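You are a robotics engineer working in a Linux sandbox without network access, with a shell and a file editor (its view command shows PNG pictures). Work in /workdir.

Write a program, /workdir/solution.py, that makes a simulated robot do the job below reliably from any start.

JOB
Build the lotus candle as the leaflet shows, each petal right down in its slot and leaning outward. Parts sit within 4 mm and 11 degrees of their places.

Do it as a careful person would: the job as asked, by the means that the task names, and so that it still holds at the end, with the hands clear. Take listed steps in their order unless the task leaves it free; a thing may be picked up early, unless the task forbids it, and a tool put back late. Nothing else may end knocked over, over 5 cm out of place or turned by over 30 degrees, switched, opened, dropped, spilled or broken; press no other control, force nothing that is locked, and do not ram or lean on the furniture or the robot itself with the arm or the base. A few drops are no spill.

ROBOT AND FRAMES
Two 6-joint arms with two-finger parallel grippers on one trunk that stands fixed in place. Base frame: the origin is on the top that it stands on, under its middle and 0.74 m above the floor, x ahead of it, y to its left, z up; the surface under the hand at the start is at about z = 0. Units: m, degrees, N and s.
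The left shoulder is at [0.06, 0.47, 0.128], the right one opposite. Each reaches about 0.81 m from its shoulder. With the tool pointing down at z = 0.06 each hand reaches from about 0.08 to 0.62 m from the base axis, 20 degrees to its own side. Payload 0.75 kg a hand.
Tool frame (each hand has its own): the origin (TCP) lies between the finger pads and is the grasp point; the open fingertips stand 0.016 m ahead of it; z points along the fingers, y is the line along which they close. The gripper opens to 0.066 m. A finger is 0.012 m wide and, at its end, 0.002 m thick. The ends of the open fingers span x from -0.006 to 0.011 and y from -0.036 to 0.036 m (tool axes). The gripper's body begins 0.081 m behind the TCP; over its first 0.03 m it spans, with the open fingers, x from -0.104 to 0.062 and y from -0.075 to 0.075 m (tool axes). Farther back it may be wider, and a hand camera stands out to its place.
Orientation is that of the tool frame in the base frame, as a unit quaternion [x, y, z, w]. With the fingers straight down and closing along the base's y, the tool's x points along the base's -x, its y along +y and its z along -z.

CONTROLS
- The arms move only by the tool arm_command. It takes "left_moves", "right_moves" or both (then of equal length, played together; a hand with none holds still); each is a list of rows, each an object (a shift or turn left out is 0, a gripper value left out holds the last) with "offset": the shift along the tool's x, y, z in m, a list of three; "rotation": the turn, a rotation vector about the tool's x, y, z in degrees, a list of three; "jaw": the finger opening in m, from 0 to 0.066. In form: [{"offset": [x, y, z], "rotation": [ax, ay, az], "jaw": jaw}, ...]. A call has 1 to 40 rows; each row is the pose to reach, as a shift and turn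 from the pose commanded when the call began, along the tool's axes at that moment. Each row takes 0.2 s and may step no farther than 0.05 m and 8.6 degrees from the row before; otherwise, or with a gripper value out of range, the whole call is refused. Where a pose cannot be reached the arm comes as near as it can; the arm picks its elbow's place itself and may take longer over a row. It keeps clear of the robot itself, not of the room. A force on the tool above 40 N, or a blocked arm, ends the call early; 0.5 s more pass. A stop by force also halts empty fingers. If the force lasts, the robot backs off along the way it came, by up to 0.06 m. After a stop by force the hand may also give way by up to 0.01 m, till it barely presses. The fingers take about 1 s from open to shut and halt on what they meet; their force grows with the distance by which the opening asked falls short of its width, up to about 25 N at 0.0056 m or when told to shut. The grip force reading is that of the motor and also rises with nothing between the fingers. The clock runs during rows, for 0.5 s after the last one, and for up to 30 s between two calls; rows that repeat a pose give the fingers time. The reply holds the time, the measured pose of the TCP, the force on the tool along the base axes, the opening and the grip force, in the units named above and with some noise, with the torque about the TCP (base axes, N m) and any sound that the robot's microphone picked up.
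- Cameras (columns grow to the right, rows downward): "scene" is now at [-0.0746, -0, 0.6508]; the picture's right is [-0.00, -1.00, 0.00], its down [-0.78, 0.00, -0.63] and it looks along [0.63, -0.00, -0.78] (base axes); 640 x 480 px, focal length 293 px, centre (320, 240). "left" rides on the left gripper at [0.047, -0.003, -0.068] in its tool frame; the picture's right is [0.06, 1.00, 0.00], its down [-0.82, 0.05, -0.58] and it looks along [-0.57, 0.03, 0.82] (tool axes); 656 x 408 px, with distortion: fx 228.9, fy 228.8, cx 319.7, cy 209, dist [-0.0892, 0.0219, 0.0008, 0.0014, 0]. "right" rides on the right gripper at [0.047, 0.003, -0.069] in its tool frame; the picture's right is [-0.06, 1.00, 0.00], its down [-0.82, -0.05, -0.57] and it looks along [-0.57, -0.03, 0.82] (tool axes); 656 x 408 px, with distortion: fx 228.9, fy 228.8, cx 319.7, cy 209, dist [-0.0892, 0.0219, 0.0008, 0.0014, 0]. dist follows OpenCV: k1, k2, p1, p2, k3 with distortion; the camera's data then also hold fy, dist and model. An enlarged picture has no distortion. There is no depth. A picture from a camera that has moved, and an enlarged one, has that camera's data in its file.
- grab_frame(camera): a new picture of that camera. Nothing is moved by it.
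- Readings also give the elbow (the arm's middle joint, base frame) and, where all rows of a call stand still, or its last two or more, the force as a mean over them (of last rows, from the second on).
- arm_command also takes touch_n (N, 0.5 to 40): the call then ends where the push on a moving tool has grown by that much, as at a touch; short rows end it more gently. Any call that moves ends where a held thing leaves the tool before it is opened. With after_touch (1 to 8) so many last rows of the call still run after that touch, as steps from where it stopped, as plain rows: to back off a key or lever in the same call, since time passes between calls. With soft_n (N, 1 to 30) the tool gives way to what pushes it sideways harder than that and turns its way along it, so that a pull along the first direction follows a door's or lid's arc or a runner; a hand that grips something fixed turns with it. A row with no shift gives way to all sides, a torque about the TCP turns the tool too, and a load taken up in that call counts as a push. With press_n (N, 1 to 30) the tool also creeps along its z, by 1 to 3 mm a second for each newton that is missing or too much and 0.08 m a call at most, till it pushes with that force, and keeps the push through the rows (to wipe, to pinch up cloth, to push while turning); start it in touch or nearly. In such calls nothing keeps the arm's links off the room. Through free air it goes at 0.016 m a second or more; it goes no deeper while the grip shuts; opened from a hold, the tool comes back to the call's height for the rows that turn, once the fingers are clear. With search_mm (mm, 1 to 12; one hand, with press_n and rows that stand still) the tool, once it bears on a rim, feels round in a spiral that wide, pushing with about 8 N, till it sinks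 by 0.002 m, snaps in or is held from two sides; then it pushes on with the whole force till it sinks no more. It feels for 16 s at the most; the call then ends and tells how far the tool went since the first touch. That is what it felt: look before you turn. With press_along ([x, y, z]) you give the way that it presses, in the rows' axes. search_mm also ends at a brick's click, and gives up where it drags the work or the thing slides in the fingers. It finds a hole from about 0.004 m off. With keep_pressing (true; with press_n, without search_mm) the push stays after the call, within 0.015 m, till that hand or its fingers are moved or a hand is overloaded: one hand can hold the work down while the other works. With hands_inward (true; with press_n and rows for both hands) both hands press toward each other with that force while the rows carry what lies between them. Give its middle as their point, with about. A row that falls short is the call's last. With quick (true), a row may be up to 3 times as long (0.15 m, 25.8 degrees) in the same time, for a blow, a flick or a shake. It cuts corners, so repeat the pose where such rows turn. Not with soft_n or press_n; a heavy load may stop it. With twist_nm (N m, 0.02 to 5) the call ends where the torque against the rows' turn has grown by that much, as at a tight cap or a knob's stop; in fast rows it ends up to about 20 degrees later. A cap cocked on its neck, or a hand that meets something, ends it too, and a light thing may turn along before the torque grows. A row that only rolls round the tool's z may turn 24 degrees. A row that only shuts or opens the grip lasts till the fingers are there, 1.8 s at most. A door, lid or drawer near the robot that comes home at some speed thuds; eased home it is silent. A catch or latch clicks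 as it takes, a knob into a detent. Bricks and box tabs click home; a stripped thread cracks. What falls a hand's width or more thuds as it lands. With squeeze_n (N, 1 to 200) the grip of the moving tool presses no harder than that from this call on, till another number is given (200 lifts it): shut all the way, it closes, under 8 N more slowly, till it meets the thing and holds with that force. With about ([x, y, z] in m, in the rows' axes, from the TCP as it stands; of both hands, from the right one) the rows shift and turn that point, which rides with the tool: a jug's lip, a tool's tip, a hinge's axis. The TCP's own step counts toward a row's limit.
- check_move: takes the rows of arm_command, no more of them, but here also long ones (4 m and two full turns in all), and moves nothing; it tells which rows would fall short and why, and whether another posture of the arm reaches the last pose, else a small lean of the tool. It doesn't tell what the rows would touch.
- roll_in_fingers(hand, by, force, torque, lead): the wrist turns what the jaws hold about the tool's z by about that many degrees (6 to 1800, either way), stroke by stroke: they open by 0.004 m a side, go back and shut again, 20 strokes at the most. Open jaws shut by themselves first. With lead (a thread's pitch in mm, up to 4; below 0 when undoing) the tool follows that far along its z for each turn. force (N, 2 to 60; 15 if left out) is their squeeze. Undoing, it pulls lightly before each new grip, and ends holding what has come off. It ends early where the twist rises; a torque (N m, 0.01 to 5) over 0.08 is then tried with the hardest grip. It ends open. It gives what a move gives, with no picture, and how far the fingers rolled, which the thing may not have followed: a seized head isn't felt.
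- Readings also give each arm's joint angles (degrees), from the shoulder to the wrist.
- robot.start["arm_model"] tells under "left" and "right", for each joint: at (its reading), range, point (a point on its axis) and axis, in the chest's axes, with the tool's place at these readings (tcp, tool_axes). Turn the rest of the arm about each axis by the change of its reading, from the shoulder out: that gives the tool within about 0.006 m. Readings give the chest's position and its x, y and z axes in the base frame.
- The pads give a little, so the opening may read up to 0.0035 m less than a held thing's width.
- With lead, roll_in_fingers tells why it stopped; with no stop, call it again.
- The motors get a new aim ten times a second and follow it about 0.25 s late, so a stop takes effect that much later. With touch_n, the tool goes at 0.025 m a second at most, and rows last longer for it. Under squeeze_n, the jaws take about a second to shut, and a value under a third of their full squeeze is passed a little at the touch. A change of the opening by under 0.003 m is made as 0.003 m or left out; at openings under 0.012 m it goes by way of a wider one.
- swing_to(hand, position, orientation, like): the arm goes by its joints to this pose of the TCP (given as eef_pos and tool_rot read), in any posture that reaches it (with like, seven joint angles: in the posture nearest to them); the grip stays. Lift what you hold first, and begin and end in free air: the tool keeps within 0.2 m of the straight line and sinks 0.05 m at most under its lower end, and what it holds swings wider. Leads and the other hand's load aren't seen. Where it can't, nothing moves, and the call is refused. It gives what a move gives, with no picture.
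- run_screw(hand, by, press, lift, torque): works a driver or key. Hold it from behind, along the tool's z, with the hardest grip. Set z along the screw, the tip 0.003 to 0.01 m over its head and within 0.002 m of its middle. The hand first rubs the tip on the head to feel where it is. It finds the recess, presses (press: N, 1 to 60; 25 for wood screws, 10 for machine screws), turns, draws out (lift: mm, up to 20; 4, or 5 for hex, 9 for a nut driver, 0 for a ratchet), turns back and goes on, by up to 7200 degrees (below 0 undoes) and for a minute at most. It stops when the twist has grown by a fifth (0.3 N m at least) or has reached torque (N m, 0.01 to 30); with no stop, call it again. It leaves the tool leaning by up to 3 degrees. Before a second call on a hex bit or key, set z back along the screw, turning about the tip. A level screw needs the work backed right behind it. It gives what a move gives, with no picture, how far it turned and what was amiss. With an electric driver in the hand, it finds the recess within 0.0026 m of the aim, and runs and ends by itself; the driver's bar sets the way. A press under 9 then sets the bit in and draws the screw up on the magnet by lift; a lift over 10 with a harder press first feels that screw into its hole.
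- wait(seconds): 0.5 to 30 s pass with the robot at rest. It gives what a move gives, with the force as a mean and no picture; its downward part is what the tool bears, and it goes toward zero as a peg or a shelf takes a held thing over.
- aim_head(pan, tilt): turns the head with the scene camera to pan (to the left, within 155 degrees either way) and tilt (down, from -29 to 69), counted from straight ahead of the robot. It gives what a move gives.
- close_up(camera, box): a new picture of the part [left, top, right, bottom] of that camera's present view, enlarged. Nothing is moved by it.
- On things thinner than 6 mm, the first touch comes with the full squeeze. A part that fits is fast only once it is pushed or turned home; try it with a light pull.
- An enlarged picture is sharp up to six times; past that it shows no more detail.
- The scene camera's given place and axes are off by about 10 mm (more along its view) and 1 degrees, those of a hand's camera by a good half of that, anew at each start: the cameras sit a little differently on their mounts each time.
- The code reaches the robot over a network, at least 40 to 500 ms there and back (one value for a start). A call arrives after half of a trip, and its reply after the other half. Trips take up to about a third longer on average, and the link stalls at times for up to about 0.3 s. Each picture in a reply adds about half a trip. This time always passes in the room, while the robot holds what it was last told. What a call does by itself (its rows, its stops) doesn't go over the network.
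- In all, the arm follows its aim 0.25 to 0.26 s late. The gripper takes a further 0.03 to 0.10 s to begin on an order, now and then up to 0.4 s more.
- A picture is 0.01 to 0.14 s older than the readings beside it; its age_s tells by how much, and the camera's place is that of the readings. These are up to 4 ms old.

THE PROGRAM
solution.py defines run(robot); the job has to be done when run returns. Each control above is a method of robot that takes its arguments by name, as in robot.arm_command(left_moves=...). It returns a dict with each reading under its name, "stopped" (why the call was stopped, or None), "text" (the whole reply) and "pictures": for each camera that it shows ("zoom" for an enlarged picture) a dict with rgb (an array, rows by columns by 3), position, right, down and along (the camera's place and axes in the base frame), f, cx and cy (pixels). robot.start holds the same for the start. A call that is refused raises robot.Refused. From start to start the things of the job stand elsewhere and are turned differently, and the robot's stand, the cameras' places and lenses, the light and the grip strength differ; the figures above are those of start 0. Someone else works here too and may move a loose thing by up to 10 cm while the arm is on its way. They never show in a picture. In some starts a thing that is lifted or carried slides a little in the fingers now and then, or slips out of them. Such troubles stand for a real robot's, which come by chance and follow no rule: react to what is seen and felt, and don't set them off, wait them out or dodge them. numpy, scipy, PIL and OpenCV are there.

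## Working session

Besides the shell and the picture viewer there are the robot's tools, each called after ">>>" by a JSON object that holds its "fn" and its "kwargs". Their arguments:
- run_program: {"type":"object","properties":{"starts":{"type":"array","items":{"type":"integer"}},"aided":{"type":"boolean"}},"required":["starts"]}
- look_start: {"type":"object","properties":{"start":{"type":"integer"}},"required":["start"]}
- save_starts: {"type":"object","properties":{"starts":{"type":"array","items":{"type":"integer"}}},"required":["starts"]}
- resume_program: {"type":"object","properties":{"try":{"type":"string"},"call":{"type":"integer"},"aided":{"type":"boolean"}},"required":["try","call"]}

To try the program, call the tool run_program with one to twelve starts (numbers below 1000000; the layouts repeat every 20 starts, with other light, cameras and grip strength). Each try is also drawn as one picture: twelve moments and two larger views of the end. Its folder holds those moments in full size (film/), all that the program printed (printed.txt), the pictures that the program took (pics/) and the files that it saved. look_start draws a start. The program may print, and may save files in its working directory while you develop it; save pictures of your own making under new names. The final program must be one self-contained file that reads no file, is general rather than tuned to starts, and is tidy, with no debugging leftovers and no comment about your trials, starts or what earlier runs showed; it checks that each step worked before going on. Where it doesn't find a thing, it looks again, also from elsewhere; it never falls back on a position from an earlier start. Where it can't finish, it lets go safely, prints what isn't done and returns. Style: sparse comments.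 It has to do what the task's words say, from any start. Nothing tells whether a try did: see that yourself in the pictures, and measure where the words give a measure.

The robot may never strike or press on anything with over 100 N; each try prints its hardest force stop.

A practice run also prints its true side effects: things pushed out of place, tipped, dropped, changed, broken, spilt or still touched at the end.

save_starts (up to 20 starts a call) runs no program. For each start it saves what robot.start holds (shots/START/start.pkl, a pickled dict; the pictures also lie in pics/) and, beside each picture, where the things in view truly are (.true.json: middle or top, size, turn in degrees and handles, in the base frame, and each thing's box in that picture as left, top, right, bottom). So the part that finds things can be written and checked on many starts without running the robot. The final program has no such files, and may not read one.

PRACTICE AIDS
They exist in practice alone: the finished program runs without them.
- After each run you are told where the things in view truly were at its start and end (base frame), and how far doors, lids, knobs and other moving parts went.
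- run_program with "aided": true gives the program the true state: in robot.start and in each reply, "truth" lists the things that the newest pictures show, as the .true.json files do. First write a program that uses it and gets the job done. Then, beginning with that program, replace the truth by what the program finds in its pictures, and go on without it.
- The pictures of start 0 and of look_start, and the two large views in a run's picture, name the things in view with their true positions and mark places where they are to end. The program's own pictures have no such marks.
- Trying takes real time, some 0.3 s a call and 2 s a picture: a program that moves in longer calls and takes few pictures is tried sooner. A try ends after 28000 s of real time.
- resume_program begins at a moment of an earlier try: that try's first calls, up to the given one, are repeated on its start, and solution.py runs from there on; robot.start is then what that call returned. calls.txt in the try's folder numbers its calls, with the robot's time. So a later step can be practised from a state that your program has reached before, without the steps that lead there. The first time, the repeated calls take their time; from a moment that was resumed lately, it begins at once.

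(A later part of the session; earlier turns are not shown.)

```bash
cd /workdir; cat src/job.py
```

```text
# ---------------------------------------------------------------- the job

STEPS = [[("blue", i) for i in (0, 2, 4, 6)], [("blue", i) for i in (1, 3, 5, 7)],
         [("pink", i) for i in (1, 3, 5)], [("pink", i) for i in (0, 2, 4)],
         [("white", i) for i in range(4)], [("wax", 0)]]
CLOSE = [4, 3, 2, 1, 0.6, 0.4]


class Job:
    def __init__(self, robot):
        self.link = Link(robot)
        self.arms = [Arm(self.link, side) for side in ("left", "right")]
        self.room = Room([arm.kin.shoulder * [1, 1, 0] for arm in self.arms])
        self.eyes = Eyes(self.link, self.room)
        self.held = None
        self.busy = None
        self.surveyed = None
        self.followed = False
        self.searches = 0

    # ---- moving about

    def router(self, arm, share=1.0):
        held = self.held if self.held and self.held.arm is arm else None
        points = [HAND_POINTS, finger_points(arm.opening), finger_points(arm.opening if held else JAW_OPEN - 0.012)]
        if held:
            points.append(apply(inv(held.grip.pose), held.part.shape.cloud))
        margin = 32 * MM if self.room.clutter else 15 * MM
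        return Router(arm, self.room.heights(held and held.part), np.vstack(points), share * margin)

    def travel(self, arm, goal, jaw=None, descend=True):
        """Crosses over to above the goal and, unless told not to, goes down to it."""
        if self.busy not in (None, arm):
            self.park()
        self.busy = arm
        way = next(filter(None, (self.router(arm, share).way(goal) for share in (1.0, 0.6, 0.2))), None)
        if way is None:
            raise Trouble(f"no free way for the {arm.side} arm")
        arm.follow(([way[0]], 0.7), ([way[1]], 1.0), *[([goal], 0.6)] * descend, jaw=jaw)

    def park(self):
        if self.busy:
            self.travel(self.busy, PARK)
            self.busy.swing(PARK)
            self.busy = None

    def reach(self, arm, tool):
        q = arm.solve(tool, 0.3 * DEG)
        if q is None:
            raise Trouble(f"out of the {arm.side} arm's reach")
        return q

    # ---- getting ready

    def calibrate(self):
        """Learns how the arms and cameras truly sit; tells whether the base stayed put meanwhile."""
        room, eyes = self.room, self.eyes
        scene, seen = eyes.sight_base()
        eyes.anchor(scene, seen, levelled(seen))
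        room.leaflet = find_leaflet(scene, room.base)
        calibration, before = Calibration(self.arms, room.base), room.base
        for arm in self.arms:
            options = self.router(arm, 1.1).viewpoints(room.base[:3, 3] + [0, 0, 0.04], (0.165, 0.2, 0.24), 55 * DEG)
            postures = most_different([q for q, _ in options], 14)
            for q in sorted(postures[:8], key=lambda q: q[5]) + postures[8:]:
                if calibration.count(arm) < 8 and self.router(arm, 0.6).way(q):
                    self.travel(arm, q)
                    self.sight_for(calibration, arm)
            self.park()
        scene, seen = eyes.sight_base()
        seen = max((seen @ rz(angle) for angle in (0, math.pi)), key=lambda T: T[:2, 0] @ before[:2, 0])
        stayed = norm(seen[:2, 3] - before[:2, 3]) < 2.5 * MM and abs(wrap(heading(seen) - heading(before))) < DEG
        if not stayed or min(map(calibration.count, self.arms)) < 5 or np.median(calibration.misfits()) > 4:
            return False
        eyes.anchor(scene, seen, calibration.base)
        room.leaflet = find_leaflet(scene, room.base)
        return True

    def sight_for(self, calibration, arm):
        known, model = calibration.count(arm), self.eyes.model
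        view = self.eyes.hand(arm, calibration.base[:3, 3] + [0, 0, 0.03], 0.125 if known < 3 else 0.1)
        if not known:
            view.cast = rough_cast(view.rgb)
        fit = fit_base(model, view, calibration.base, *(((-8, -4, 0, 4, 8), 35) if known < 3 else ((-2, 0, 2), 12)))
        if fit.score > 0.5:
            arm.cast = (arm.cast * known + model.colour_cast(view, fit.pose)) / (known + 1)
            calibration.add(arm, view, fit)

    # ---- looking at loose parts

    def outlooks(self, point, distances, without):
        """An arm that can look at the point, and its postures with a free line of sight."""
        heights = self.room.heights(without)
        for arm in sorted(self.arms, key=lambda arm: norm(point - arm.kin.shoulder) - 0.15 * (arm is self.busy)):
            for far in distances:
                options = self.router(arm).viewpoints(point, [far], 48 * DEG)
                free = [(q, ray) for q, ray in options
                        if heights.clearance(point - np.outer(np.linspace(0.02, far, 40), ray)) > 0]
                if len(free) > 3:
                    return arm, free
        return None, []

    def examine(self, part):
        """Finds from two sides how a loose part lies."""
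        room, point = self.room, part.middle
        arm, options = self.outlooks(point, (0.15, 0.19, 0.24, 0.3), part)
        views, rays = [], []
        for _ in range(2 if options else 0):
            def awkward(option):
                apart = min([math.acos(min(1.0, option[1] @ ray)) for ray in rays], default=0.0)
                wanted = abs(apart - 45 * DEG) if rays else abs(math.acos(-option[1][2]) - 15 * DEG)
                return wanted + 0.12 * np.abs(option[0] - arm.q).max()

            q, ray = min(options, key=awkward)
            self.travel(arm, q, jaw=JAW_OPEN)
            views.append(self.eyes.hand(arm, point, 0.06))
            rays.append(ray)
        room.parts.remove(part)
        found = views and self.eyes.identify(views, part.shape, point)
        if not found:
            self.eyes.phantoms.append(part)
            raise Trouble(f"no {NAMES[part.shape.kind]} where one was seen")
        found.failures = part.failures
        self.eyes.adopt(found)

    def search(self, shape):
        """Looks over the table with the hands for parts that the head camera does not see."""
        room, centre = self.room, self.room.base[:3, 3] + [0, 0, 0.05]
        grid = [np.array([x, y, 0.03]) for x in (0.12, 0.3, 0.48) for y in (-0.5, -0.3, -0.1, 0.1, 0.3, 0.5)]
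        edges = [] if room.leaflet is None else apply(room.leaflet, [[0.06, 0.25, 0.02], [0.06, -0.25, 0.02]])
        for point in [centre, *edges, *sorted(grid, key=lambda p: (p[1] < 0, norm(p - centre)))]:
            arm, options = self.outlooks(point, (0.22, 0.28), None)
            if options:
                q, _ = min(options, key=lambda option: option[1][2] + 0.03 * np.abs(option[0] - arm.q).max())
                self.travel(arm, q, jaw=JAW_OPEN)
                found = Finder(self.eyes.hand(arm, point, 0.15), shape, room, room.parts).parts()
                fresh = [part for part, score in found if score > 0.4 and all(
                    norm(part.middle - other.middle) > 0.02 for other in room.parts if other.shape is shape)]
                if fresh:
                    room.parts.append(fresh[0])
                    return True
        return False

    # ---- picking up

    def fetch(self, hop):
        arm, part, grip, room = hop.arm, hop.part, hop.grip, self.room
        part.pose = hop.source
        tool = part.pose @ grip.pose
        postures = [self.reach(arm, T) for T in (tool @ shift(z=-STANDOFF), tool)]
        if min(leeway(arm, q, grip.opening) for q in postures) < DOUBT:
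            self.travel(arm, postures[0], jaw=grip.opening, descend=False)
            if arm.would_fall_short(postures):
                room.vain.append(tool)
                return
        part.failures += 1
        self.travel(arm, postures[0], jaw=grip.opening)
        fit = self.last_look(arm, part)
        if fit.score < 0.55:
            part.racked = part.examined = False
            print(f"The {NAMES[part.shape.kind]} is not as expected; looking again.")
            return
        slip = apply(fit.pose, part.shape.middle) - part.middle
        if norm(slip[:2]) > (6 if part.racked else 3.5) * MM or gap(part.pose, fit.pose)[1] > 8 * DEG:
            part.pose, part.examined = room.settled(part, fit.pose), True
            return
        planned, tool = tool, fit.pose @ grip.pose
        try:
            self.grasp(hop, fit.pose, tool)
        except Trouble:
            room.vain.append(planned)
            part.racked = part.examined = False
            raise
        arm.glide(moved(arm.pose, [0, 0, 22 * MM]), 0.2)
        racked, part.racked = part.racked, False
        if not racked:
            self.see_held(0.04)

    def last_look(self, arm, part):
        prior = Prior(part.pose, [5, 5, 2], [1.5, 1.5, 6], shift(*part.middle))
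        return self.eyes.fit_part(self.eyes.hand(arm, part.middle, 0.042), part, prior, [6, 5] + CLOSE, part.racked)

    def grasp(self, hop, source, tool):
        arm, part = hop.arm, hop.part
        near = arm.line(tool @ shift(z=-22 * MM))
        arm.follow((near, 0.4), (arm.line(tool, near[-1]), 0.2))
        arm.settle(tool, (1.5 if part.racked else 0.8) * MM)
        if gap(arm.pose, tool)[0] < 5 * MM:
            self.held = Hop(hop.cost, arm, part, source, hop.grip.at(inv(source) @ arm.pose), hop.goal)
            arm.set_jaw(0.0, squeeze_n=200)
            if -7 * MM < arm.opening - hop.grip.width < 3 * MM:
                return
            self.held = None
            arm.set_jaw(hop.grip.opening)
        arm.glide(arm.pose @ shift(z=-STANDOFF), 0.3)
        raise Trouble(f"the grip missed the {NAMES[part.shape.kind]}")

    def see_held(self, radius, sunk=False):
        """Finds how the part lies in the fingers, and returns the view."""
        arm, part, grip = self.held.arm, self.held.part, self.held.grip
        if arm.opening < 5 * MM:
            raise Trouble(f"the {NAMES[part.shape.kind]} has left the fingers")
        part.pose = arm.pose @ inv(grip.pose)
        view = self.eyes.hand(arm, apply(part.pose, part.shape.middle * 0.6), radius, holding=True)
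        pivot = arm.pose @ shift(*apply(inv(grip.pose), grip.contacts.mean(0)))
        best = None
        for angle in (0, 18, -18, 36, -36, 60, -60, 90, -90):
            guess = pivot @ ry(angle * DEG) @ inv(pivot) @ part.pose
            wide = best is not None or radius > 0.039
            prior = Prior(guess, 3, [6, 14 if wide else 5, 6], pivot)
            fit = self.eyes.fit_part(view, part, prior, [6] * wide + CLOSE, sunk)
            best = fit if best is None or fit.score > best.score + 0.05 else best
            if best.score > 0.58:
                break
        if best.score > 0.4:
            part.pose = best.pose
            self.held.grip = grip.at(inv(best.pose) @ arm.pose)
        return view

    def drag(self, part, arm, tool, offset):
        """Draws a part that no grip fits into the open, under the shut fingertips."""
        self.room.vain.append(tool)
        self.travel(arm, self.reach(arm, tool @ shift(z=-STANDOFF)), jaw=0.0)
        fit = self.last_look(arm, part)
        if fit.score > 0.55:
            tool = moved(tool, apply(fit.pose, part.shape.middle) - part.middle)
            pressed = moved(tool, [0, 0, -3.5 * MM])
            arm.glide(tool @ shift(z=-10 * MM), 0.3)
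            arm.glide(pressed, 0.1, learn=False)
            arm.glide(moved(pressed, offset), 0.15, learn=False)
            arm.glide(moved(tool, offset + [0, 0, STANDOFF]), 0.3)
        part.examined, self.surveyed = False, None

    def make_room(self, part):
        """Frees a part that no grip fits, by dragging it or taking a neighbour away; tells whether it could."""
        planner = Planner(self.room, self.arms, lenient=True)
        part.failures += 1
        drag = planner.drag(part)
        if drag and part.failures % 4:
            self.drag(part, *drag)
            return True
        others = [other for other in self.room.parts if other is not part and not other.slot]
        for other in sorted(others, key=lambda other: norm(other.middle - part.middle)):
            if norm(other.middle - part.middle) < 0.11:
                hop = planner.detour(other, self.room.free_slots(other.shape.kind)[:1])
                if hop:
                    self.fetch(hop)
                    return True
        return bool(drag)

    # ---- putting down

    def deliver(self, slots):
        arm, part, grip = self.held.arm, self.held.part, self.held.grip
        planner = Planner(self.room, self.arms, lenient=True)
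        slots = [slot for slot in slots if slot[0] == part.shape.kind]
        wanted = [self.held.goal] if self.held.goal in slots else slots
        options = [(*planner.seating(arm, grip, slot, part), slot) for slot in slots]
        cost, turned, slot = min(options, key=lambda option: option[0] + DETOUR * (option[2] not in wanted),
                                 default=(NEVER, None, None))
        if cost < NEVER and (slot in wanted or self.held.goal is None):
            return self.seat(slot, turned)
        for planner in (Planner(self.room, self.arms), planner):
            pose = planner.laying(arm, part, grip, wanted or self.room.free_slots(part.shape.kind)[:1])[1]
            if pose is not None:
                return self.lay(pose)
        if cost < NEVER:
            return self.seat(slot, turned)
        self.set_down()

    def seat(self, slot, turned):
        arm, part, room = self.held.arm, self.held.part, self.room
        depth = part.shape.depth

        def tool_at(height, base):
            return moved(room.seat(slot, base) @ turned, [0, 0, depth + height]) @ self.held.grip.pose

        self.travel(arm, self.reach(arm, tool_at(HOVER, room.base)), descend=False)
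        planned = self.held.grip
        self.see_held(0.04)
        if gap(planned.pose, self.held.grip.pose)[1] > 6 * DEG or gap(planned.pose, self.held.grip.pose)[0] > 5 * MM:
            return
        followed, self.followed = self.followed, False
        if not self.eyes.base_in_place(arm) and not followed:
            return self.follow_base()
        hover = self.reach(arm, tool_at(HOVER, room.base))
        arm.follow(([hover], 0.5), (arm.line(tool_at(5 * MM, room.base), hover), 0.25))
        for attempt in range(3):
            base = self.line_up(slot, tool_at)
            arm.glide(tool_at(-depth - 1.5 * MM, base), 0.08, learn=False)
            self.see_held(0.038, sunk=True)
            if room.sits(part.pose, room.seat(slot, base), 1.5 * MM):
                break
            arm.glide(moved(arm.pose, [0, 0, max(room.seat(slot, base)[2, 3] + depth + 6 * MM - part.pose[2, 3], MM)]), 0.15)
        else:
            arm.glide(moved(arm.pose, [0, 0, HOVER - 6 * MM]), 0.2)
            self.held.goal = None
            raise Trouble(f"the {NAMES[slot[0]]} does not go into its slot")
        self.let_go()
        part.examined = True
        prior = Prior(part.pose, 2, 4)
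        fit = self.eyes.fit_part(self.eyes.hand(arm, part.middle, 0.042), part, prior, CLOSE[1:], sunk=True)
        part.pose = room.base @ inv(base) @ fit.pose
        if fit.score > 0.4 and room.sits(part.pose, room.seat(slot), 2 * MM):
            part.slot, part.failures = slot, 0
            print(f"The {NAMES[slot[0]]} is seated ({len(room.seated)} of {sum(NEEDED.values())}).")
        else:
            part.examined = False

    def line_up(self, slot, tool_at):
        """Brings the part's foot right over the slot; returns the base as the hand sees it."""
        arm, part, base = self.held.arm, self.held.part, self.room.base
        for _ in range(4):
            fit = self.eyes.fit_slots(self.see_held(0.038), 2)
            if fit.score > 0.4 and fit.count > 15:
                base = fit.pose
            goal = tool_at(3 * MM, base)
            miss = apply(goal @ inv(self.held.grip.pose), np.zeros(3)) - part.pose[:3, 3]
            if norm(miss[:2]) < 0.55 * MM and gap(goal, arm.pose)[1] < 2 * DEG:
                break
            arm.glide(goal, 0.2)
            arm.settle(goal, 0.5 * MM, (1, 1, 0.2))
            if norm(miss[:2]) < 2 * MM and norm((arm.pose - goal)[:2, 3]) < 0.5 * MM:
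                break
        return base

    def follow_base(self):
        print("The base is not where it was; looking for it.")
        arm = self.held.arm
        aside = shift(0.27, 0.8 * arm.kin.shoulder[1], 0.17) @ DOWN
        self.travel(arm, self.reach(arm, aside))
        self.eyes.track_base(self.eyes.scene())
        self.followed = True

    def let_go(self):
        arm, opening = self.held.arm, self.held.grip.opening
        self.held = None
        arm.set_jaw(opening)
        back = arm.pose @ shift(z=-STANDOFF)
        arm.glide(back if arm.allows(arm.kin.inverse(back, arm.q), 0.0) else arm.pose @ shift(z=-STANDOFF / 2), 0.3)

    def lay(self, pose):
        arm, part, planned = self.held.arm, self.held.part, self.held.grip
        self.travel(arm, self.reach(arm, moved(pose, [0, 0, STANDOFF]) @ planned.pose))
        self.see_held(0.04)
        if gap(planned.pose, self.held.grip.pose)[1] > 6 * DEG:
            return
        tool = pose @ planned.pose
        lowest = apply(tool @ inv(self.held.grip.pose), part.shape.corners)[..., 2].min()
        arm.glide(moved(tool, [0, 0, max(0.0, 0.3 * MM - lowest)]), 0.2)
        self.let_go()
        rested = part.shape.resting(rz(math.atan2(-pose[0, 1], pose[1, 1])) @ ry(part.shape.rest))
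        part.pose = moved(rested, apply(pose, part.shape.middle) * [1, 1, 0])
        part.examined = gap(part.pose, pose)[1] < 20 * DEG

    def set_down(self):
        """Lowers whatever is held onto a free spot, as it hangs."""
        arm, part, grip = self.held.arm, self.held.part, self.held.grip
        planner = Planner(self.room, self.arms, lenient=True)
        points = np.vstack([apply(inv(grip.pose), part.shape.cloud), finger_points(grip.opening)])
        for spot, yaw in itertools.product(planner.free_spots(part), range(0, 360, 30)):
            tool = shift(*spot) @ rz(yaw * DEG) @ DOWN
            tool = moved(tool, [0, 0, MM - apply(tool, points)[:, 2].min()])
            if planner.strain(arm, tool, grip, STANDOFF, part) < NEVER:
                self.travel(arm, self.reach(arm, moved(tool, [0, 0, STANDOFF])))
                arm.glide(tool, 0.2)
                self.let_go()
                part.pose, part.examined = moved(part.shape.resting(ry(part.shape.rest)), spot), False
                return
        raise Trouble("no free spot on the table")

    # ---- the whole

    def open_slots(self):
        """The free slots of the present step, and those of later steps with the same kind of part."""
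        steps = [free for step in STEPS for free in [[slot for slot in step if slot not in self.room.seated]] if free]
        slots = steps[0] if steps else []
        return slots, [slot for step in steps[1:] for slot in step if slot[0] == slots[0][0]]

    def advance(self):
        """Takes the next step; tells whether anything is left to try."""
        slots, later = self.open_slots()
        kind = slots[0][0] if slots else "done"
        if self.held:
            self.deliver(slots)
            return True
        if self.surveyed != kind:
            self.park()
            self.eyes.survey()
            self.surveyed = kind
            return True
        if not slots:
            return False
        parts = [part for part in self.room.parts if part.shape.kind == kind and not part.slot]
        unsure = [part for part in parts if not (part.racked or part.examined)]
        if unsure:
            self.examine(min(unsure, key=lambda part: norm(part.middle - (self.busy or self.arms[0]).pose[:3, 3])))
            return True
        hop = Planner(self.room, self.arms).next_hop(slots, later)
        hop = hop or Planner(self.room, self.arms, lenient=True).next_hop(slots, later)
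        if hop:
            self.fetch(hop)
            return True
        self.searches += 1
        if self.searches > 14:
            return False
        return any(self.make_room(part) for part in parts) or self.search(SHAPES[kind])

    def recover(self):
        """Backs off upward after a stop and makes sure of what the hand holds."""
        arm = self.busy
        if arm:
            router = self.router(arm)
            height = min(apply(arm.pose, router.points)[:, 2].min() + 0.04, CRUISE)
            arm.follow(([router.lifted(arm.q, height)], 0.3), learn=False)
            arm.swing(arm.q)
        if self.held and self.held.arm.opening < 5 * MM:
            self.room.parts.remove(self.held.part)
            self.held = None

    def build(self):
        for arm in self.arms:
            arm.swing(PARK)
        if not any(self.calibrate() for _ in range(3)):
            raise Trouble("the arms could not be calibrated")
        troubles, shaken = 0, False
        for _ in range(200):
            try:
                if shaken:
                    self.recover()
                    shaken = False
                if not self.advance():
                    return
            except (Trouble, self.link.robot.Refused) as trouble:
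                print(f"Trouble: {trouble}")
                troubles, shaken, self.surveyed = troubles + 1, True, None
                if troubles > 15:
                    raise

    def finish(self):
        if self.held:
            self.set_down()
        self.park()


def run(robot):
    job = Job(robot)
    for stage in (job.build, job.finish):
        try:
            stage()
        except (Trouble, robot.Refused) as trouble:
            print(f"Giving up: {trouble}")
    missing = [f"{NAMES[kind]} {index + 1}" for step in STEPS for kind, index in step if (kind, index) not in job.room.seated]
    print("Not seated: " + ", ".join(missing) if missing else "The lotus candle is built.")
```

```bash
cd /workdir; cat src/plan.py src/route.py
```

```text
# ---------------------------------------------------------------- planning

DOWN = ry(math.pi)
STANDOFF, HOVER = 40 * MM, 30 * MM
WIDE, NARROW = 13 * MM, 6 * MM
BEST_PITCH = -10
DETOUR = 4.0
DOUBT = 30 * MM
NEVER = math.inf


class Grip:
    """The tool's pose in a part's frame, with the two points that the pads touch."""

    def __init__(self, pose, contacts, cost, slack=WIDE):
        self.pose, self.contacts, self.cost = pose, contacts, cost
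        self.width = norm(contacts[0] - contacts[1])
        self.opening = self.width + slack

    def at(self, pose, slack=WIDE):
        return Grip(pose, self.contacts, self.cost, slack)

    @property
    def pitch(self):
        return math.atan2(-self.pose[0, 2], -self.pose[2, 2])

    @property
    def sees_foot(self):
        """Whether the camera looks at the part's inner side, as it must for seating."""
        return self.pose[0, 0] < 0 and -56 * DEG < self.pitch < 16 * DEG and self.pose[2, 3] > 25 * MM

    def spare(self):
        """How far the contacts lie inside the pads' edges."""
        x, _, z = apply(inv(self.pose), self.contacts).T
        return float(np.minimum(FINGERTIP - z, pad_half_width(z) - np.abs(x - PAD_MIDDLE)).min())


def pad_half_width(z):
    return 6 * MM + 0.27 * (FINGERTIP - z)


def skews_of(shape):
    """Turns of the closing line: about the tab, across it, in the blade's plane and out of it."""
    skews = [np.zeros(3)]
    if shape.kind in RINGS:
        lying = ry(shape.rest)
        for axis, angles in [([0, 0, 1], (10, 20)), ([1, 0, 0], (11, 22)), (lying[2, :3], (8, 16, 23)), (lying[0, :3], (16,))]:
            skews += [np.array(axis) * side * angle * DEG for angle in angles for side in (1, -1)]
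    return skews


def grips_of(shape):
    grips = []
    for rank, (site, half, depth) in enumerate(shape.sites):
        contacts = site + np.outer([1, -1], [0, half, 0])
        for pitch, skew, flip in itertools.product(range(-180, 180, 10), skews_of(shape), (0, math.pi)):
            pose = to_pose(np.r_[site, skew]) @ ry(pitch * DEG) @ DOWN @ rz(flip) @ shift(-PAD_MIDDLE, 0, -depth)
            grip = Grip(pose, contacts, (norm(skew) / (14 * DEG)) ** 2 + rank)
            x, y, z = apply(inv(grip.pose), shape.cloud).T
            between = (z < FINGERTIP) & (np.abs(x - PAD_MIDDLE) < pad_half_width(z))
            if np.abs(y[between]).max() < half + 1.2 * MM and z.min() > -60 * MM and grip.spare() > 2 * MM:
                grips.append(grip)
    return sorted(grips, key=lambda grip: grip.cost)


GRIPS = {kind: grips_of(shape) for kind, shape in SHAPES.items()}
SEATING_GRIPS = {kind: [grip for grip in grips if grip.sees_foot] for kind, grips in GRIPS.items()}


def leans(angles):
    """Upright, and tipped by each of these angles (degrees) to eight sides."""
    return [np.eye(4)] + [rz(i * 45 * DEG) @ rx(angle * DEG) @ rz(-i * 45 * DEG) for angle in angles for i in range(8)]


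def arm_points(arm, q):
    """Points along the underside of the forearm."""
    frames = arm.kin.frames(q)
    line = np.linspace(frames[2][:3, 3], frames[4][:3, 3], 12)
    return (line[:, None] + circle(6) * 30 * MM - [0, 0, 30 * MM]).reshape(-1, 3)


def folds_onto_itself(arm, q):
    if q[4] < 90 * DEG:
        return False
    frames = arm.kin.frames(q)
    x, y, z = apply(inv(frames[4] @ ry(-q[4])) @ frames[-1], HAND_POINTS[HAND_POINTS[:, 2] > -0.145]).T
    return bool(np.any((x < 0) & (np.hypot(y, z) < 40 * MM)))


def leeway(arm, q, opening=JAW_OPEN):
    """The hand's room toward the foot of its own arm; with less than DOUBT the robot may hold it back."""
    points = apply(arm.kin.forward(q - arm.offset), np.vstack([HAND_POINTS, finger_points(opening)]))
    return np.linalg.norm(points - arm.kin.shoulder + [0, 0, 0.1], axis=1).min() - 97 * MM


class Hop:
    """One arm takes a part from the pose source by that grip, for a slot or for the table."""

    def __init__(self, cost, arm, part, source, grip, slot=None):
        self.cost, self.arm, self.part, self.source, self.grip, self.slot = cost, arm, part, source, grip, slot
        self.goal = slot


class Planner:
    """Chooses grips and places in the room as it is now. A lenient one keeps smaller margins."""

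    def __init__(self, room, arms, lenient=False):
        self.room, self.arms = room, arms
        self.margin = (1.2 if lenient else 4) * DEG
        self.body_gap = (0 if lenient else 4) * MM
        self.grow = (0 if lenient else 2) * MM
        self.floor = room.floor(self.grow)
        self.known = {}

    def remember(self, key, compute):
            self.known[key] = compute()

    def maps(self, without):
        """The heights without that part: as they are, and with room to spare."""
        def compute():
            heights = self.room.heights(without, self.grow)
            return heights, heights.grown(4 * MM)

        return self.remember(("maps", without), compute)

    def strain(self, arm, tool, grip, rise, without):
        """The cost of having the hand there and of leaving along its axis or straight up."""
        q = arm.solve(tool, self.margin)
        if q is None or folds_onto_itself(arm, q):
            return NEVER
        exits = [tool @ shift(z=-STANDOFF), moved(tool, [0, 0, rise])]
        postures = [q] + [arm.kin.inverse(T, q) for T in exits]
        if not all(arm.allows(p, self.margin) for p in postures):
            return NEVER
        room = min(leeway(arm, p, grip.opening) for p in postures[:2])
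        if room < 0 or any(far < 7 * MM and turned < 14 * DEG for far, turned in (gap(tool, T) for T in self.room.vain)):
            return NEVER
        poses = [tool, tool @ shift(z=-STANDOFF / 2), exits[0]]
        tips = np.vstack([finger_points(grip.opening), finger_points(grip.width)])
        fingers = np.vstack([apply(T, tips) for T in poses])
        body = np.vstack([apply(T, HAND_POINTS) for T in poses] + [arm_points(arm, q)]) - [0, 0, self.body_gap + MM]
        tight, roomy = self.maps(without)
        if tight.clearance(fingers) < 0 or tight.clearance(body) < 0:
            return NEVER
        crowded = 0.7 * (roomy.clearance(fingers) < 0) + 0.7 * (roomy.clearance(body - [0, 0, 4 * MM]) < 0)
        stretched = max(0.0, 1 - (min(p[2] for p in postures) - 25 * DEG) / (25 * DEG))
        cramped = 4 * max(0.0, 1 - room / DOUBT) + 0.5 * max(0.0, 1 - arm.kin.margin(q - arm.offset) / (15 * DEG))
        return crowded + stretched + cramped

    def over_floor(self, tool, grip):
        """How far the tool must rise for its fingertips to clear what the part lies on."""
        tips = np.vstack([both_sides(FINGER[0], opening) for opening in (grip.width, grip.opening)]).reshape(-1, 3)
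        return max(0.0, 0.7 * MM - self.floor.clearance(apply(tool, tips)))

    def pick(self, arm, part, grip, without):
        def compute():
            best = None
            for slack, turned in itertools.product((WIDE, NARROW), part.shape.turns):
                source = part.pose @ turned
                tool = source @ grip.pose
                if tool[2, 2] > -0.45 or (best and slack == NARROW):
                    continue
                tool = moved(tool, [0, 0, self.over_floor(tool, grip.at(tool, slack))])
                fitted = grip.at(inv(source) @ tool, slack)
                spare = fitted.spare()
                if spare > 1.5 * MM:
                    cost = grip.cost * (1 if part.racked else 1.5) + max(0.0, 1 - spare / (4 * MM))
                    cost += self.strain(arm, tool, fitted, 25 * MM, without) + 1.5 * (slack == NARROW)
                    if cost < (best.cost if best else NEVER):
                        best = Hop(cost, arm, part, source, fitted)
            return best

        return self.remember(("pick", arm, part, grip), compute)

    def seating(self, arm, grip, slot, without=None):
        """The cost of seating a part held like that, and the best of its seats."""
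        def compute():
            shape, seat = SHAPES[slot[0]], self.room.seat(slot)
            options = [(self.strain(arm, seat @ turned @ grip.pose, grip, HOVER + shape.depth, without), turned)
                       for turned in shape.turns]
            cost, turned = min(options, key=lambda option: option[0])
            return cost + ((grip.pitch / DEG - BEST_PITCH) / 32) ** 2, turned

        return self.remember(("seat", arm, grip, slot), compute) if grip.sees_foot else (NEVER, None)

    def direct(self, part, slot, without):
        """The best hop that takes the part straight to the slot, or None."""
        best = None
        for grip, arm in itertools.product(SEATING_GRIPS[slot[0]], self.arms):
            limit = best.cost if best else NEVER
            if grip.cost < limit and grip.cost + self.seating(arm, grip, slot)[0] < limit:
                hop = self.pick(arm, part, grip, without)
                cost = hop.cost + self.seating(arm, grip, slot)[0] if hop else NEVER
                if cost < limit:
                    best = Hop(cost, arm, part, hop.source, hop.grip, slot)
        return best

    def openness(self, without):
        """How far each spot of the table is from whatever stands on it."""
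        bare = (self.maps(without)[0].grid == 0).astype(np.uint8)
        return Heights(cv2.distanceTransform(bare, cv2.DIST_L2, 3) * MM)

    def from_shoulders(self, points):
        return np.min([np.linalg.norm((points - shoulder)[..., :2], axis=-1) for shoulder in self.room.shoulders], 0)

    def free_spots(self, without):
        grid = np.array(list(itertools.product(np.arange(0.08, 0.5, 0.01), np.arange(-0.5, 0.5, 0.01), [0])))
        free = self.openness(without).at(grid) * (self.from_shoulders(grid) > 0.24)
        order = np.argsort(0.25 * np.abs(grid[:, 1]) - np.minimum(free, 0.09))
        spots = []
        for point in grid[order][free[order] > 48 * MM]:
            if len(spots) < 12 and all(norm(point - other) > 55 * MM for other in spots):
                spots.append(point)
        return spots

    def lyings(self, shape, without):
        """Free places on the table, each with such a part as it would lie there."""
        def compute():
            places = [shift(*spot) @ rz(yaw * DEG) for spot in self.free_spots(without) for yaw in range(0, 360, 30)]
            return [(place, Part(shape, place @ shape.resting(ry(shape.rest)))) for place in places]

        return self.remember(("lyings", shape, without), compute)

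    def onward(self, lying, slots, without):
        hops = [self.direct(lying, slot, without) for slot in slots]
        return min([hop.cost for hop in hops if hop], default=3 * DETOUR + 5 * abs(lying.pose[1, 3]))

    def rests(self, part, slots):
        """Free places, each with the cost of going on from there to one of the slots; best first."""
        def compute():
            found = [(self.onward(lying, slots, part), place) for place, lying in self.lyings(part.shape, part)]
            return sorted(found, key=lambda option: option[0])

        return self.remember(("rests", part, tuple(slots)), compute)

    def releases(self, shape, grip):
        """Poses over the origin in which a part held like that is let go, with their costs."""
        low, high = shape.upright
        for lean in (0, -15, 15, -30, 30, 50, 65, 80):
            pitch = shape.rest + lean * DEG
            if lean == 0 or low + 15 * DEG < pitch < high - 10 * DEG:
                pose = shape.resting(ry(pitch))
                tool = pose @ grip.pose
                tips = np.vstack([finger_points(opening) for opening in (grip.width, grip.opening)])
                drop = max(0.5 * MM, MM - apply(tool, tips)[:, 2].min(), 7 * MM - apply(tool, HAND_POINTS)[:, 2].min())
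                if drop < 9 * MM and tool[2, 2] < -0.4:
                    yield abs(lean) / 25 + drop / (5 * MM), moved(pose, [0, 0, drop])

    def laying(self, arm, part, grip, slots, limit=NEVER):
        """The cost of laying the part down and going on from there, and the pose to let it go in."""
        best = limit, None
        for cost, pose in sorted(self.releases(part.shape, grip), key=lambda option: option[0])[:2]:
            for onward, place in self.rests(part, slots):
                if cost + onward >= best[0]:
                    break
                total = cost + onward + self.strain(arm, place @ pose @ grip.pose, grip, STANDOFF, part)
                if total < best[0]:
                    best = total, place @ pose
        return best if best[1] is not None else (NEVER, None)

    def detour(self, part, slots):
        """The best hop that lays the part where it can be taken anew, or None."""
        options = []
        for grip, arm in itertools.product(GRIPS[part.shape.kind], self.arms):
            hop = self.pick(arm, part, grip, part)
            if hop:
                options += [(hop.cost + min(cost for cost, _ in ways), hop)
                            for ways in [list(self.releases(part.shape, hop.grip))] if ways]
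        best = None
        for least, hop in sorted(options, key=lambda option: option[0])[:24]:
            limit = best.cost if best else NEVER
            cost = hop.cost + self.laying(hop.arm, part, hop.grip, slots, limit - hop.cost)[0]
            if cost < limit:
                best = Hop(cost, hop.arm, part, hop.source, hop.grip)
        return best

    def slides(self, part):
        """Level shifts along which the part is free to slide, each with how open its end is; best first."""
        heights, openness = self.maps(part)[0], self.openness(part)
        points = apply(part.pose, part.shape.cloud)
        snagged = np.sum(points[:, 2] + 2 * MM < heights.at(points))
        found = []
        for way in circle(24):
            for far in np.arange(0.005, 0.16, 0.005):
                end = part.middle + way * far
                if np.sum(points[:, 2] + 2 * MM < heights.at(points + way * far)) > snagged + 3 or not on_table(end, 0.06):
                    break
                if far > 0.025:
                    reach = self.from_shoulders(end)
                    gain = min(openness.at(end), 0.05) + min(reach, 0.22) - max(reach - 0.45, 0) - 0.1 * far
                    found.append((gain, way * far))
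        return sorted(found, key=lambda option: -option[0])

    def drag(self, part):
        """An arm, the tool pose in which its shut fingertips bear on the part, and the shift that draws it clear."""
        points = apply(part.pose, part.shape.skin)
        over = points[np.linalg.norm((points - part.middle)[:, :2], axis=1) < 3 * MM]
        top = over[over[:, 2].argmax()]
        shut = Grip(np.eye(4), np.zeros((2, 3)), 0.0, 0.0)
        tools = []
        for arm, lean, yaw in itertools.product(self.arms, leans((20, 40)), range(0, 360, 30)):
            tool = shift(*top) @ lean @ rz(yaw * DEG) @ DOWN @ shift(-PAD_MIDDLE, 0, -FINGERTIP)
            tools.append((self.strain(arm, tool, shut, STANDOFF, part) + tilt(lean), arm, tool))
        tools = sorted((option for option in tools if option[0] < NEVER), key=lambda option: option[0])[:12]
        for _, offset in self.slides(part)[:60]:
            for _, arm, tool in tools:
                if all(self.strain(arm, moved(tool, offset * share), shut, STANDOFF, part) < NEVER
                       for share in (1, 0.5, 0.25, 0.75, 0.12)):
                    return arm, tool, offset
        return None

    def next_hop(self, slots, later):
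        """Shares the parts out among these slots and the later ones, and returns the easiest hop for these."""
        parts = [part for part in self.room.parts if part.shape.kind == slots[0][0] and not part.slot]
        if not parts:
            return None
        hops = [[self.direct(part, slot, part) for slot in slots + later] for part in parts]
        costs = np.array([[hop.cost if hop else NEVER for hop in row] for row in hops])
        for j in np.flatnonzero(costs.max(0) > DETOUR):
            samples = self.lyings(parts[0].shape, None)[:48]
            relayed = min([self.onward(lying, [(slots + later)[j]], None) for _, lying in samples], default=3 * DETOUR)
            costs[:, j] = np.minimum(costs[:, j], DETOUR + relayed)
        costs += [[part.failures] for part in parts]
        costs[:, len(slots):] = 0.8 * costs[:, len(slots):] + 10
        for _, i, j in sorted((costs[i, j], i, j) for i, j in zip(*linear_sum_assignment(costs)) if j < len(slots)):
            hop = hops[i][j]
            if hop is None or hop.cost > DETOUR:
                other = self.detour(parts[i], [slots[j]])
                hop = other if other and (hop is None or other.cost + DETOUR / 2 < hop.cost) else hop
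            if hop:
                hop.goal = slots[j]
                return hop
        direct = [hop for row in hops for hop in row[:len(slots)] if hop]
        others = direct or filter(None, (self.detour(part, slots) for part in parts))
        return min(others, key=lambda hop: hop.cost, default=None)


# ---------------------------------------------------------------- ways through the air

PARK = np.array([0, -25, 85, 0, 100, 0]) * DEG
CRUISE = 0.112
SIGHT = unit(np.array([0, -0.33, 1]))


class Router:
    """Finds ways for a hand, given with its load as points in the tool's frame."""

    def __init__(self, arm, heights, points, margin):
        self.arm, self.points, self.margin = arm, points, margin
        self.tight, self.roomy = heights, heights.grown(margin)

    def clearance(self, heights, a, b):
        far, turned = gap(self.arm.kin.forward(a), self.arm.kin.forward(b))
        count = int(max(far / (6 * MM), np.abs(b - a).max() / (3 * DEG))) + 1
        lowest = NEVER
        for q in np.linspace(b, a, count):
            points = np.vstack([apply(self.arm.kin.forward(q), self.points), arm_points(self.arm, q)])
            lowest = min(lowest, heights.clearance(points))
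        return lowest

    def lifted(self, q, height, pull=0.0, swerve=0.0):
        """The posture with the hand's lowest point that high, drawn toward the shoulder or off that line."""
        kin = self.arm.kin
        T = kin.forward(q)
        inward = unit((kin.shoulder - kin.frames(q)[4][:3, 3]) * [1, 1, 0])
        offset = apply(rz(swerve), inward * pull) + [0, 0, max(height - apply(T, self.points)[:, 2].min(), 0.0)]
        for extra in (0, 0.01, 0.02, 0.035, 0.05, 0.08):
            high = kin.inverse(moved(T, offset + inward * extra), q)
            if self.arm.allows(high, 0.5 * DEG) and not folds_onto_itself(self.arm, high):
                return high
        high = q.copy()
        while apply(kin.forward(high), self.points)[:, 2].min() < height and high[1] > -80 * DEG:
            high[1] -= 2 * DEG
        return high

    def exits(self, q):
        """High postures that the hand reaches from q without touching anything, the plainest first."""
        allowed = min(self.clearance(self.tight, q, q), 0.0) - 1.5 * MM
        sidesteps = [(0, 0)] + list(itertools.product((0.04, 0.1), np.array([0, 70, -70, 140, -140]) * DEG))
        for rise, (pull, swerve) in itertools.product((0, 0.03, 0.07, 0.14), sidesteps):
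            high = self.lifted(q, CRUISE + rise, pull, swerve)
            if self.clearance(self.roomy, high, high) > 0 and self.clearance(self.tight, q, high) > allowed:
                if not pull or leeway(self.arm, high) > DOUBT:
                    yield high

    def way(self, goal):
        """The two high postures between which the hand crosses over to the goal."""
        for count in (1, 50):
            firsts, lasts = (list(itertools.islice(self.exits(q), count)) for q in (self.arm.q, goal))
            for i, j in sorted(itertools.product(range(len(firsts)), range(len(lasts))), key=sum)[:400]:
                if self.clearance(self.roomy, firsts[i], lasts[j]) > 0:
                    return firsts[i], lasts[j]
        return None

    def viewpoints(self, point, distances, slant):
        """Postures in free air from which the camera sees the point, each with the direction of sight."""
        found = []
        for far, lean, yaw in itertools.product(distances, leans((18, 36)), range(0, 360, 20)):
            T = lean @ rz(yaw * DEG) @ DOWN
            camera = T @ self.arm.mount
            ray = camera[:3, :3] @ SIGHT
            T = moved(T, point - ray * far - camera[:3, 3])
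            q = self.arm.solve(T, 6 * DEG) if -ray[2] > math.cos(slant) else None
            if q is None or folds_onto_itself(self.arm, q) or self.clearance(self.roomy, q, q) < 0:
                continue
            if apply(T, self.points)[:, 2].min() > 2 * self.margin and leeway(self.arm, q) > DOUBT:
                found.append((q, ray))
        return found


def most_different(postures, count):
    spread = np.array(postures) * [1, 1, 1, 1.5, 1.5, 0.7]
    chosen = [0]
    while len(chosen) < min(count, len(postures)):
        chosen.append(int(np.min([np.linalg.norm(spread - spread[i], axis=1) for i in chosen], 0).argmax()))
    return [postures[i] for i in chosen]
```

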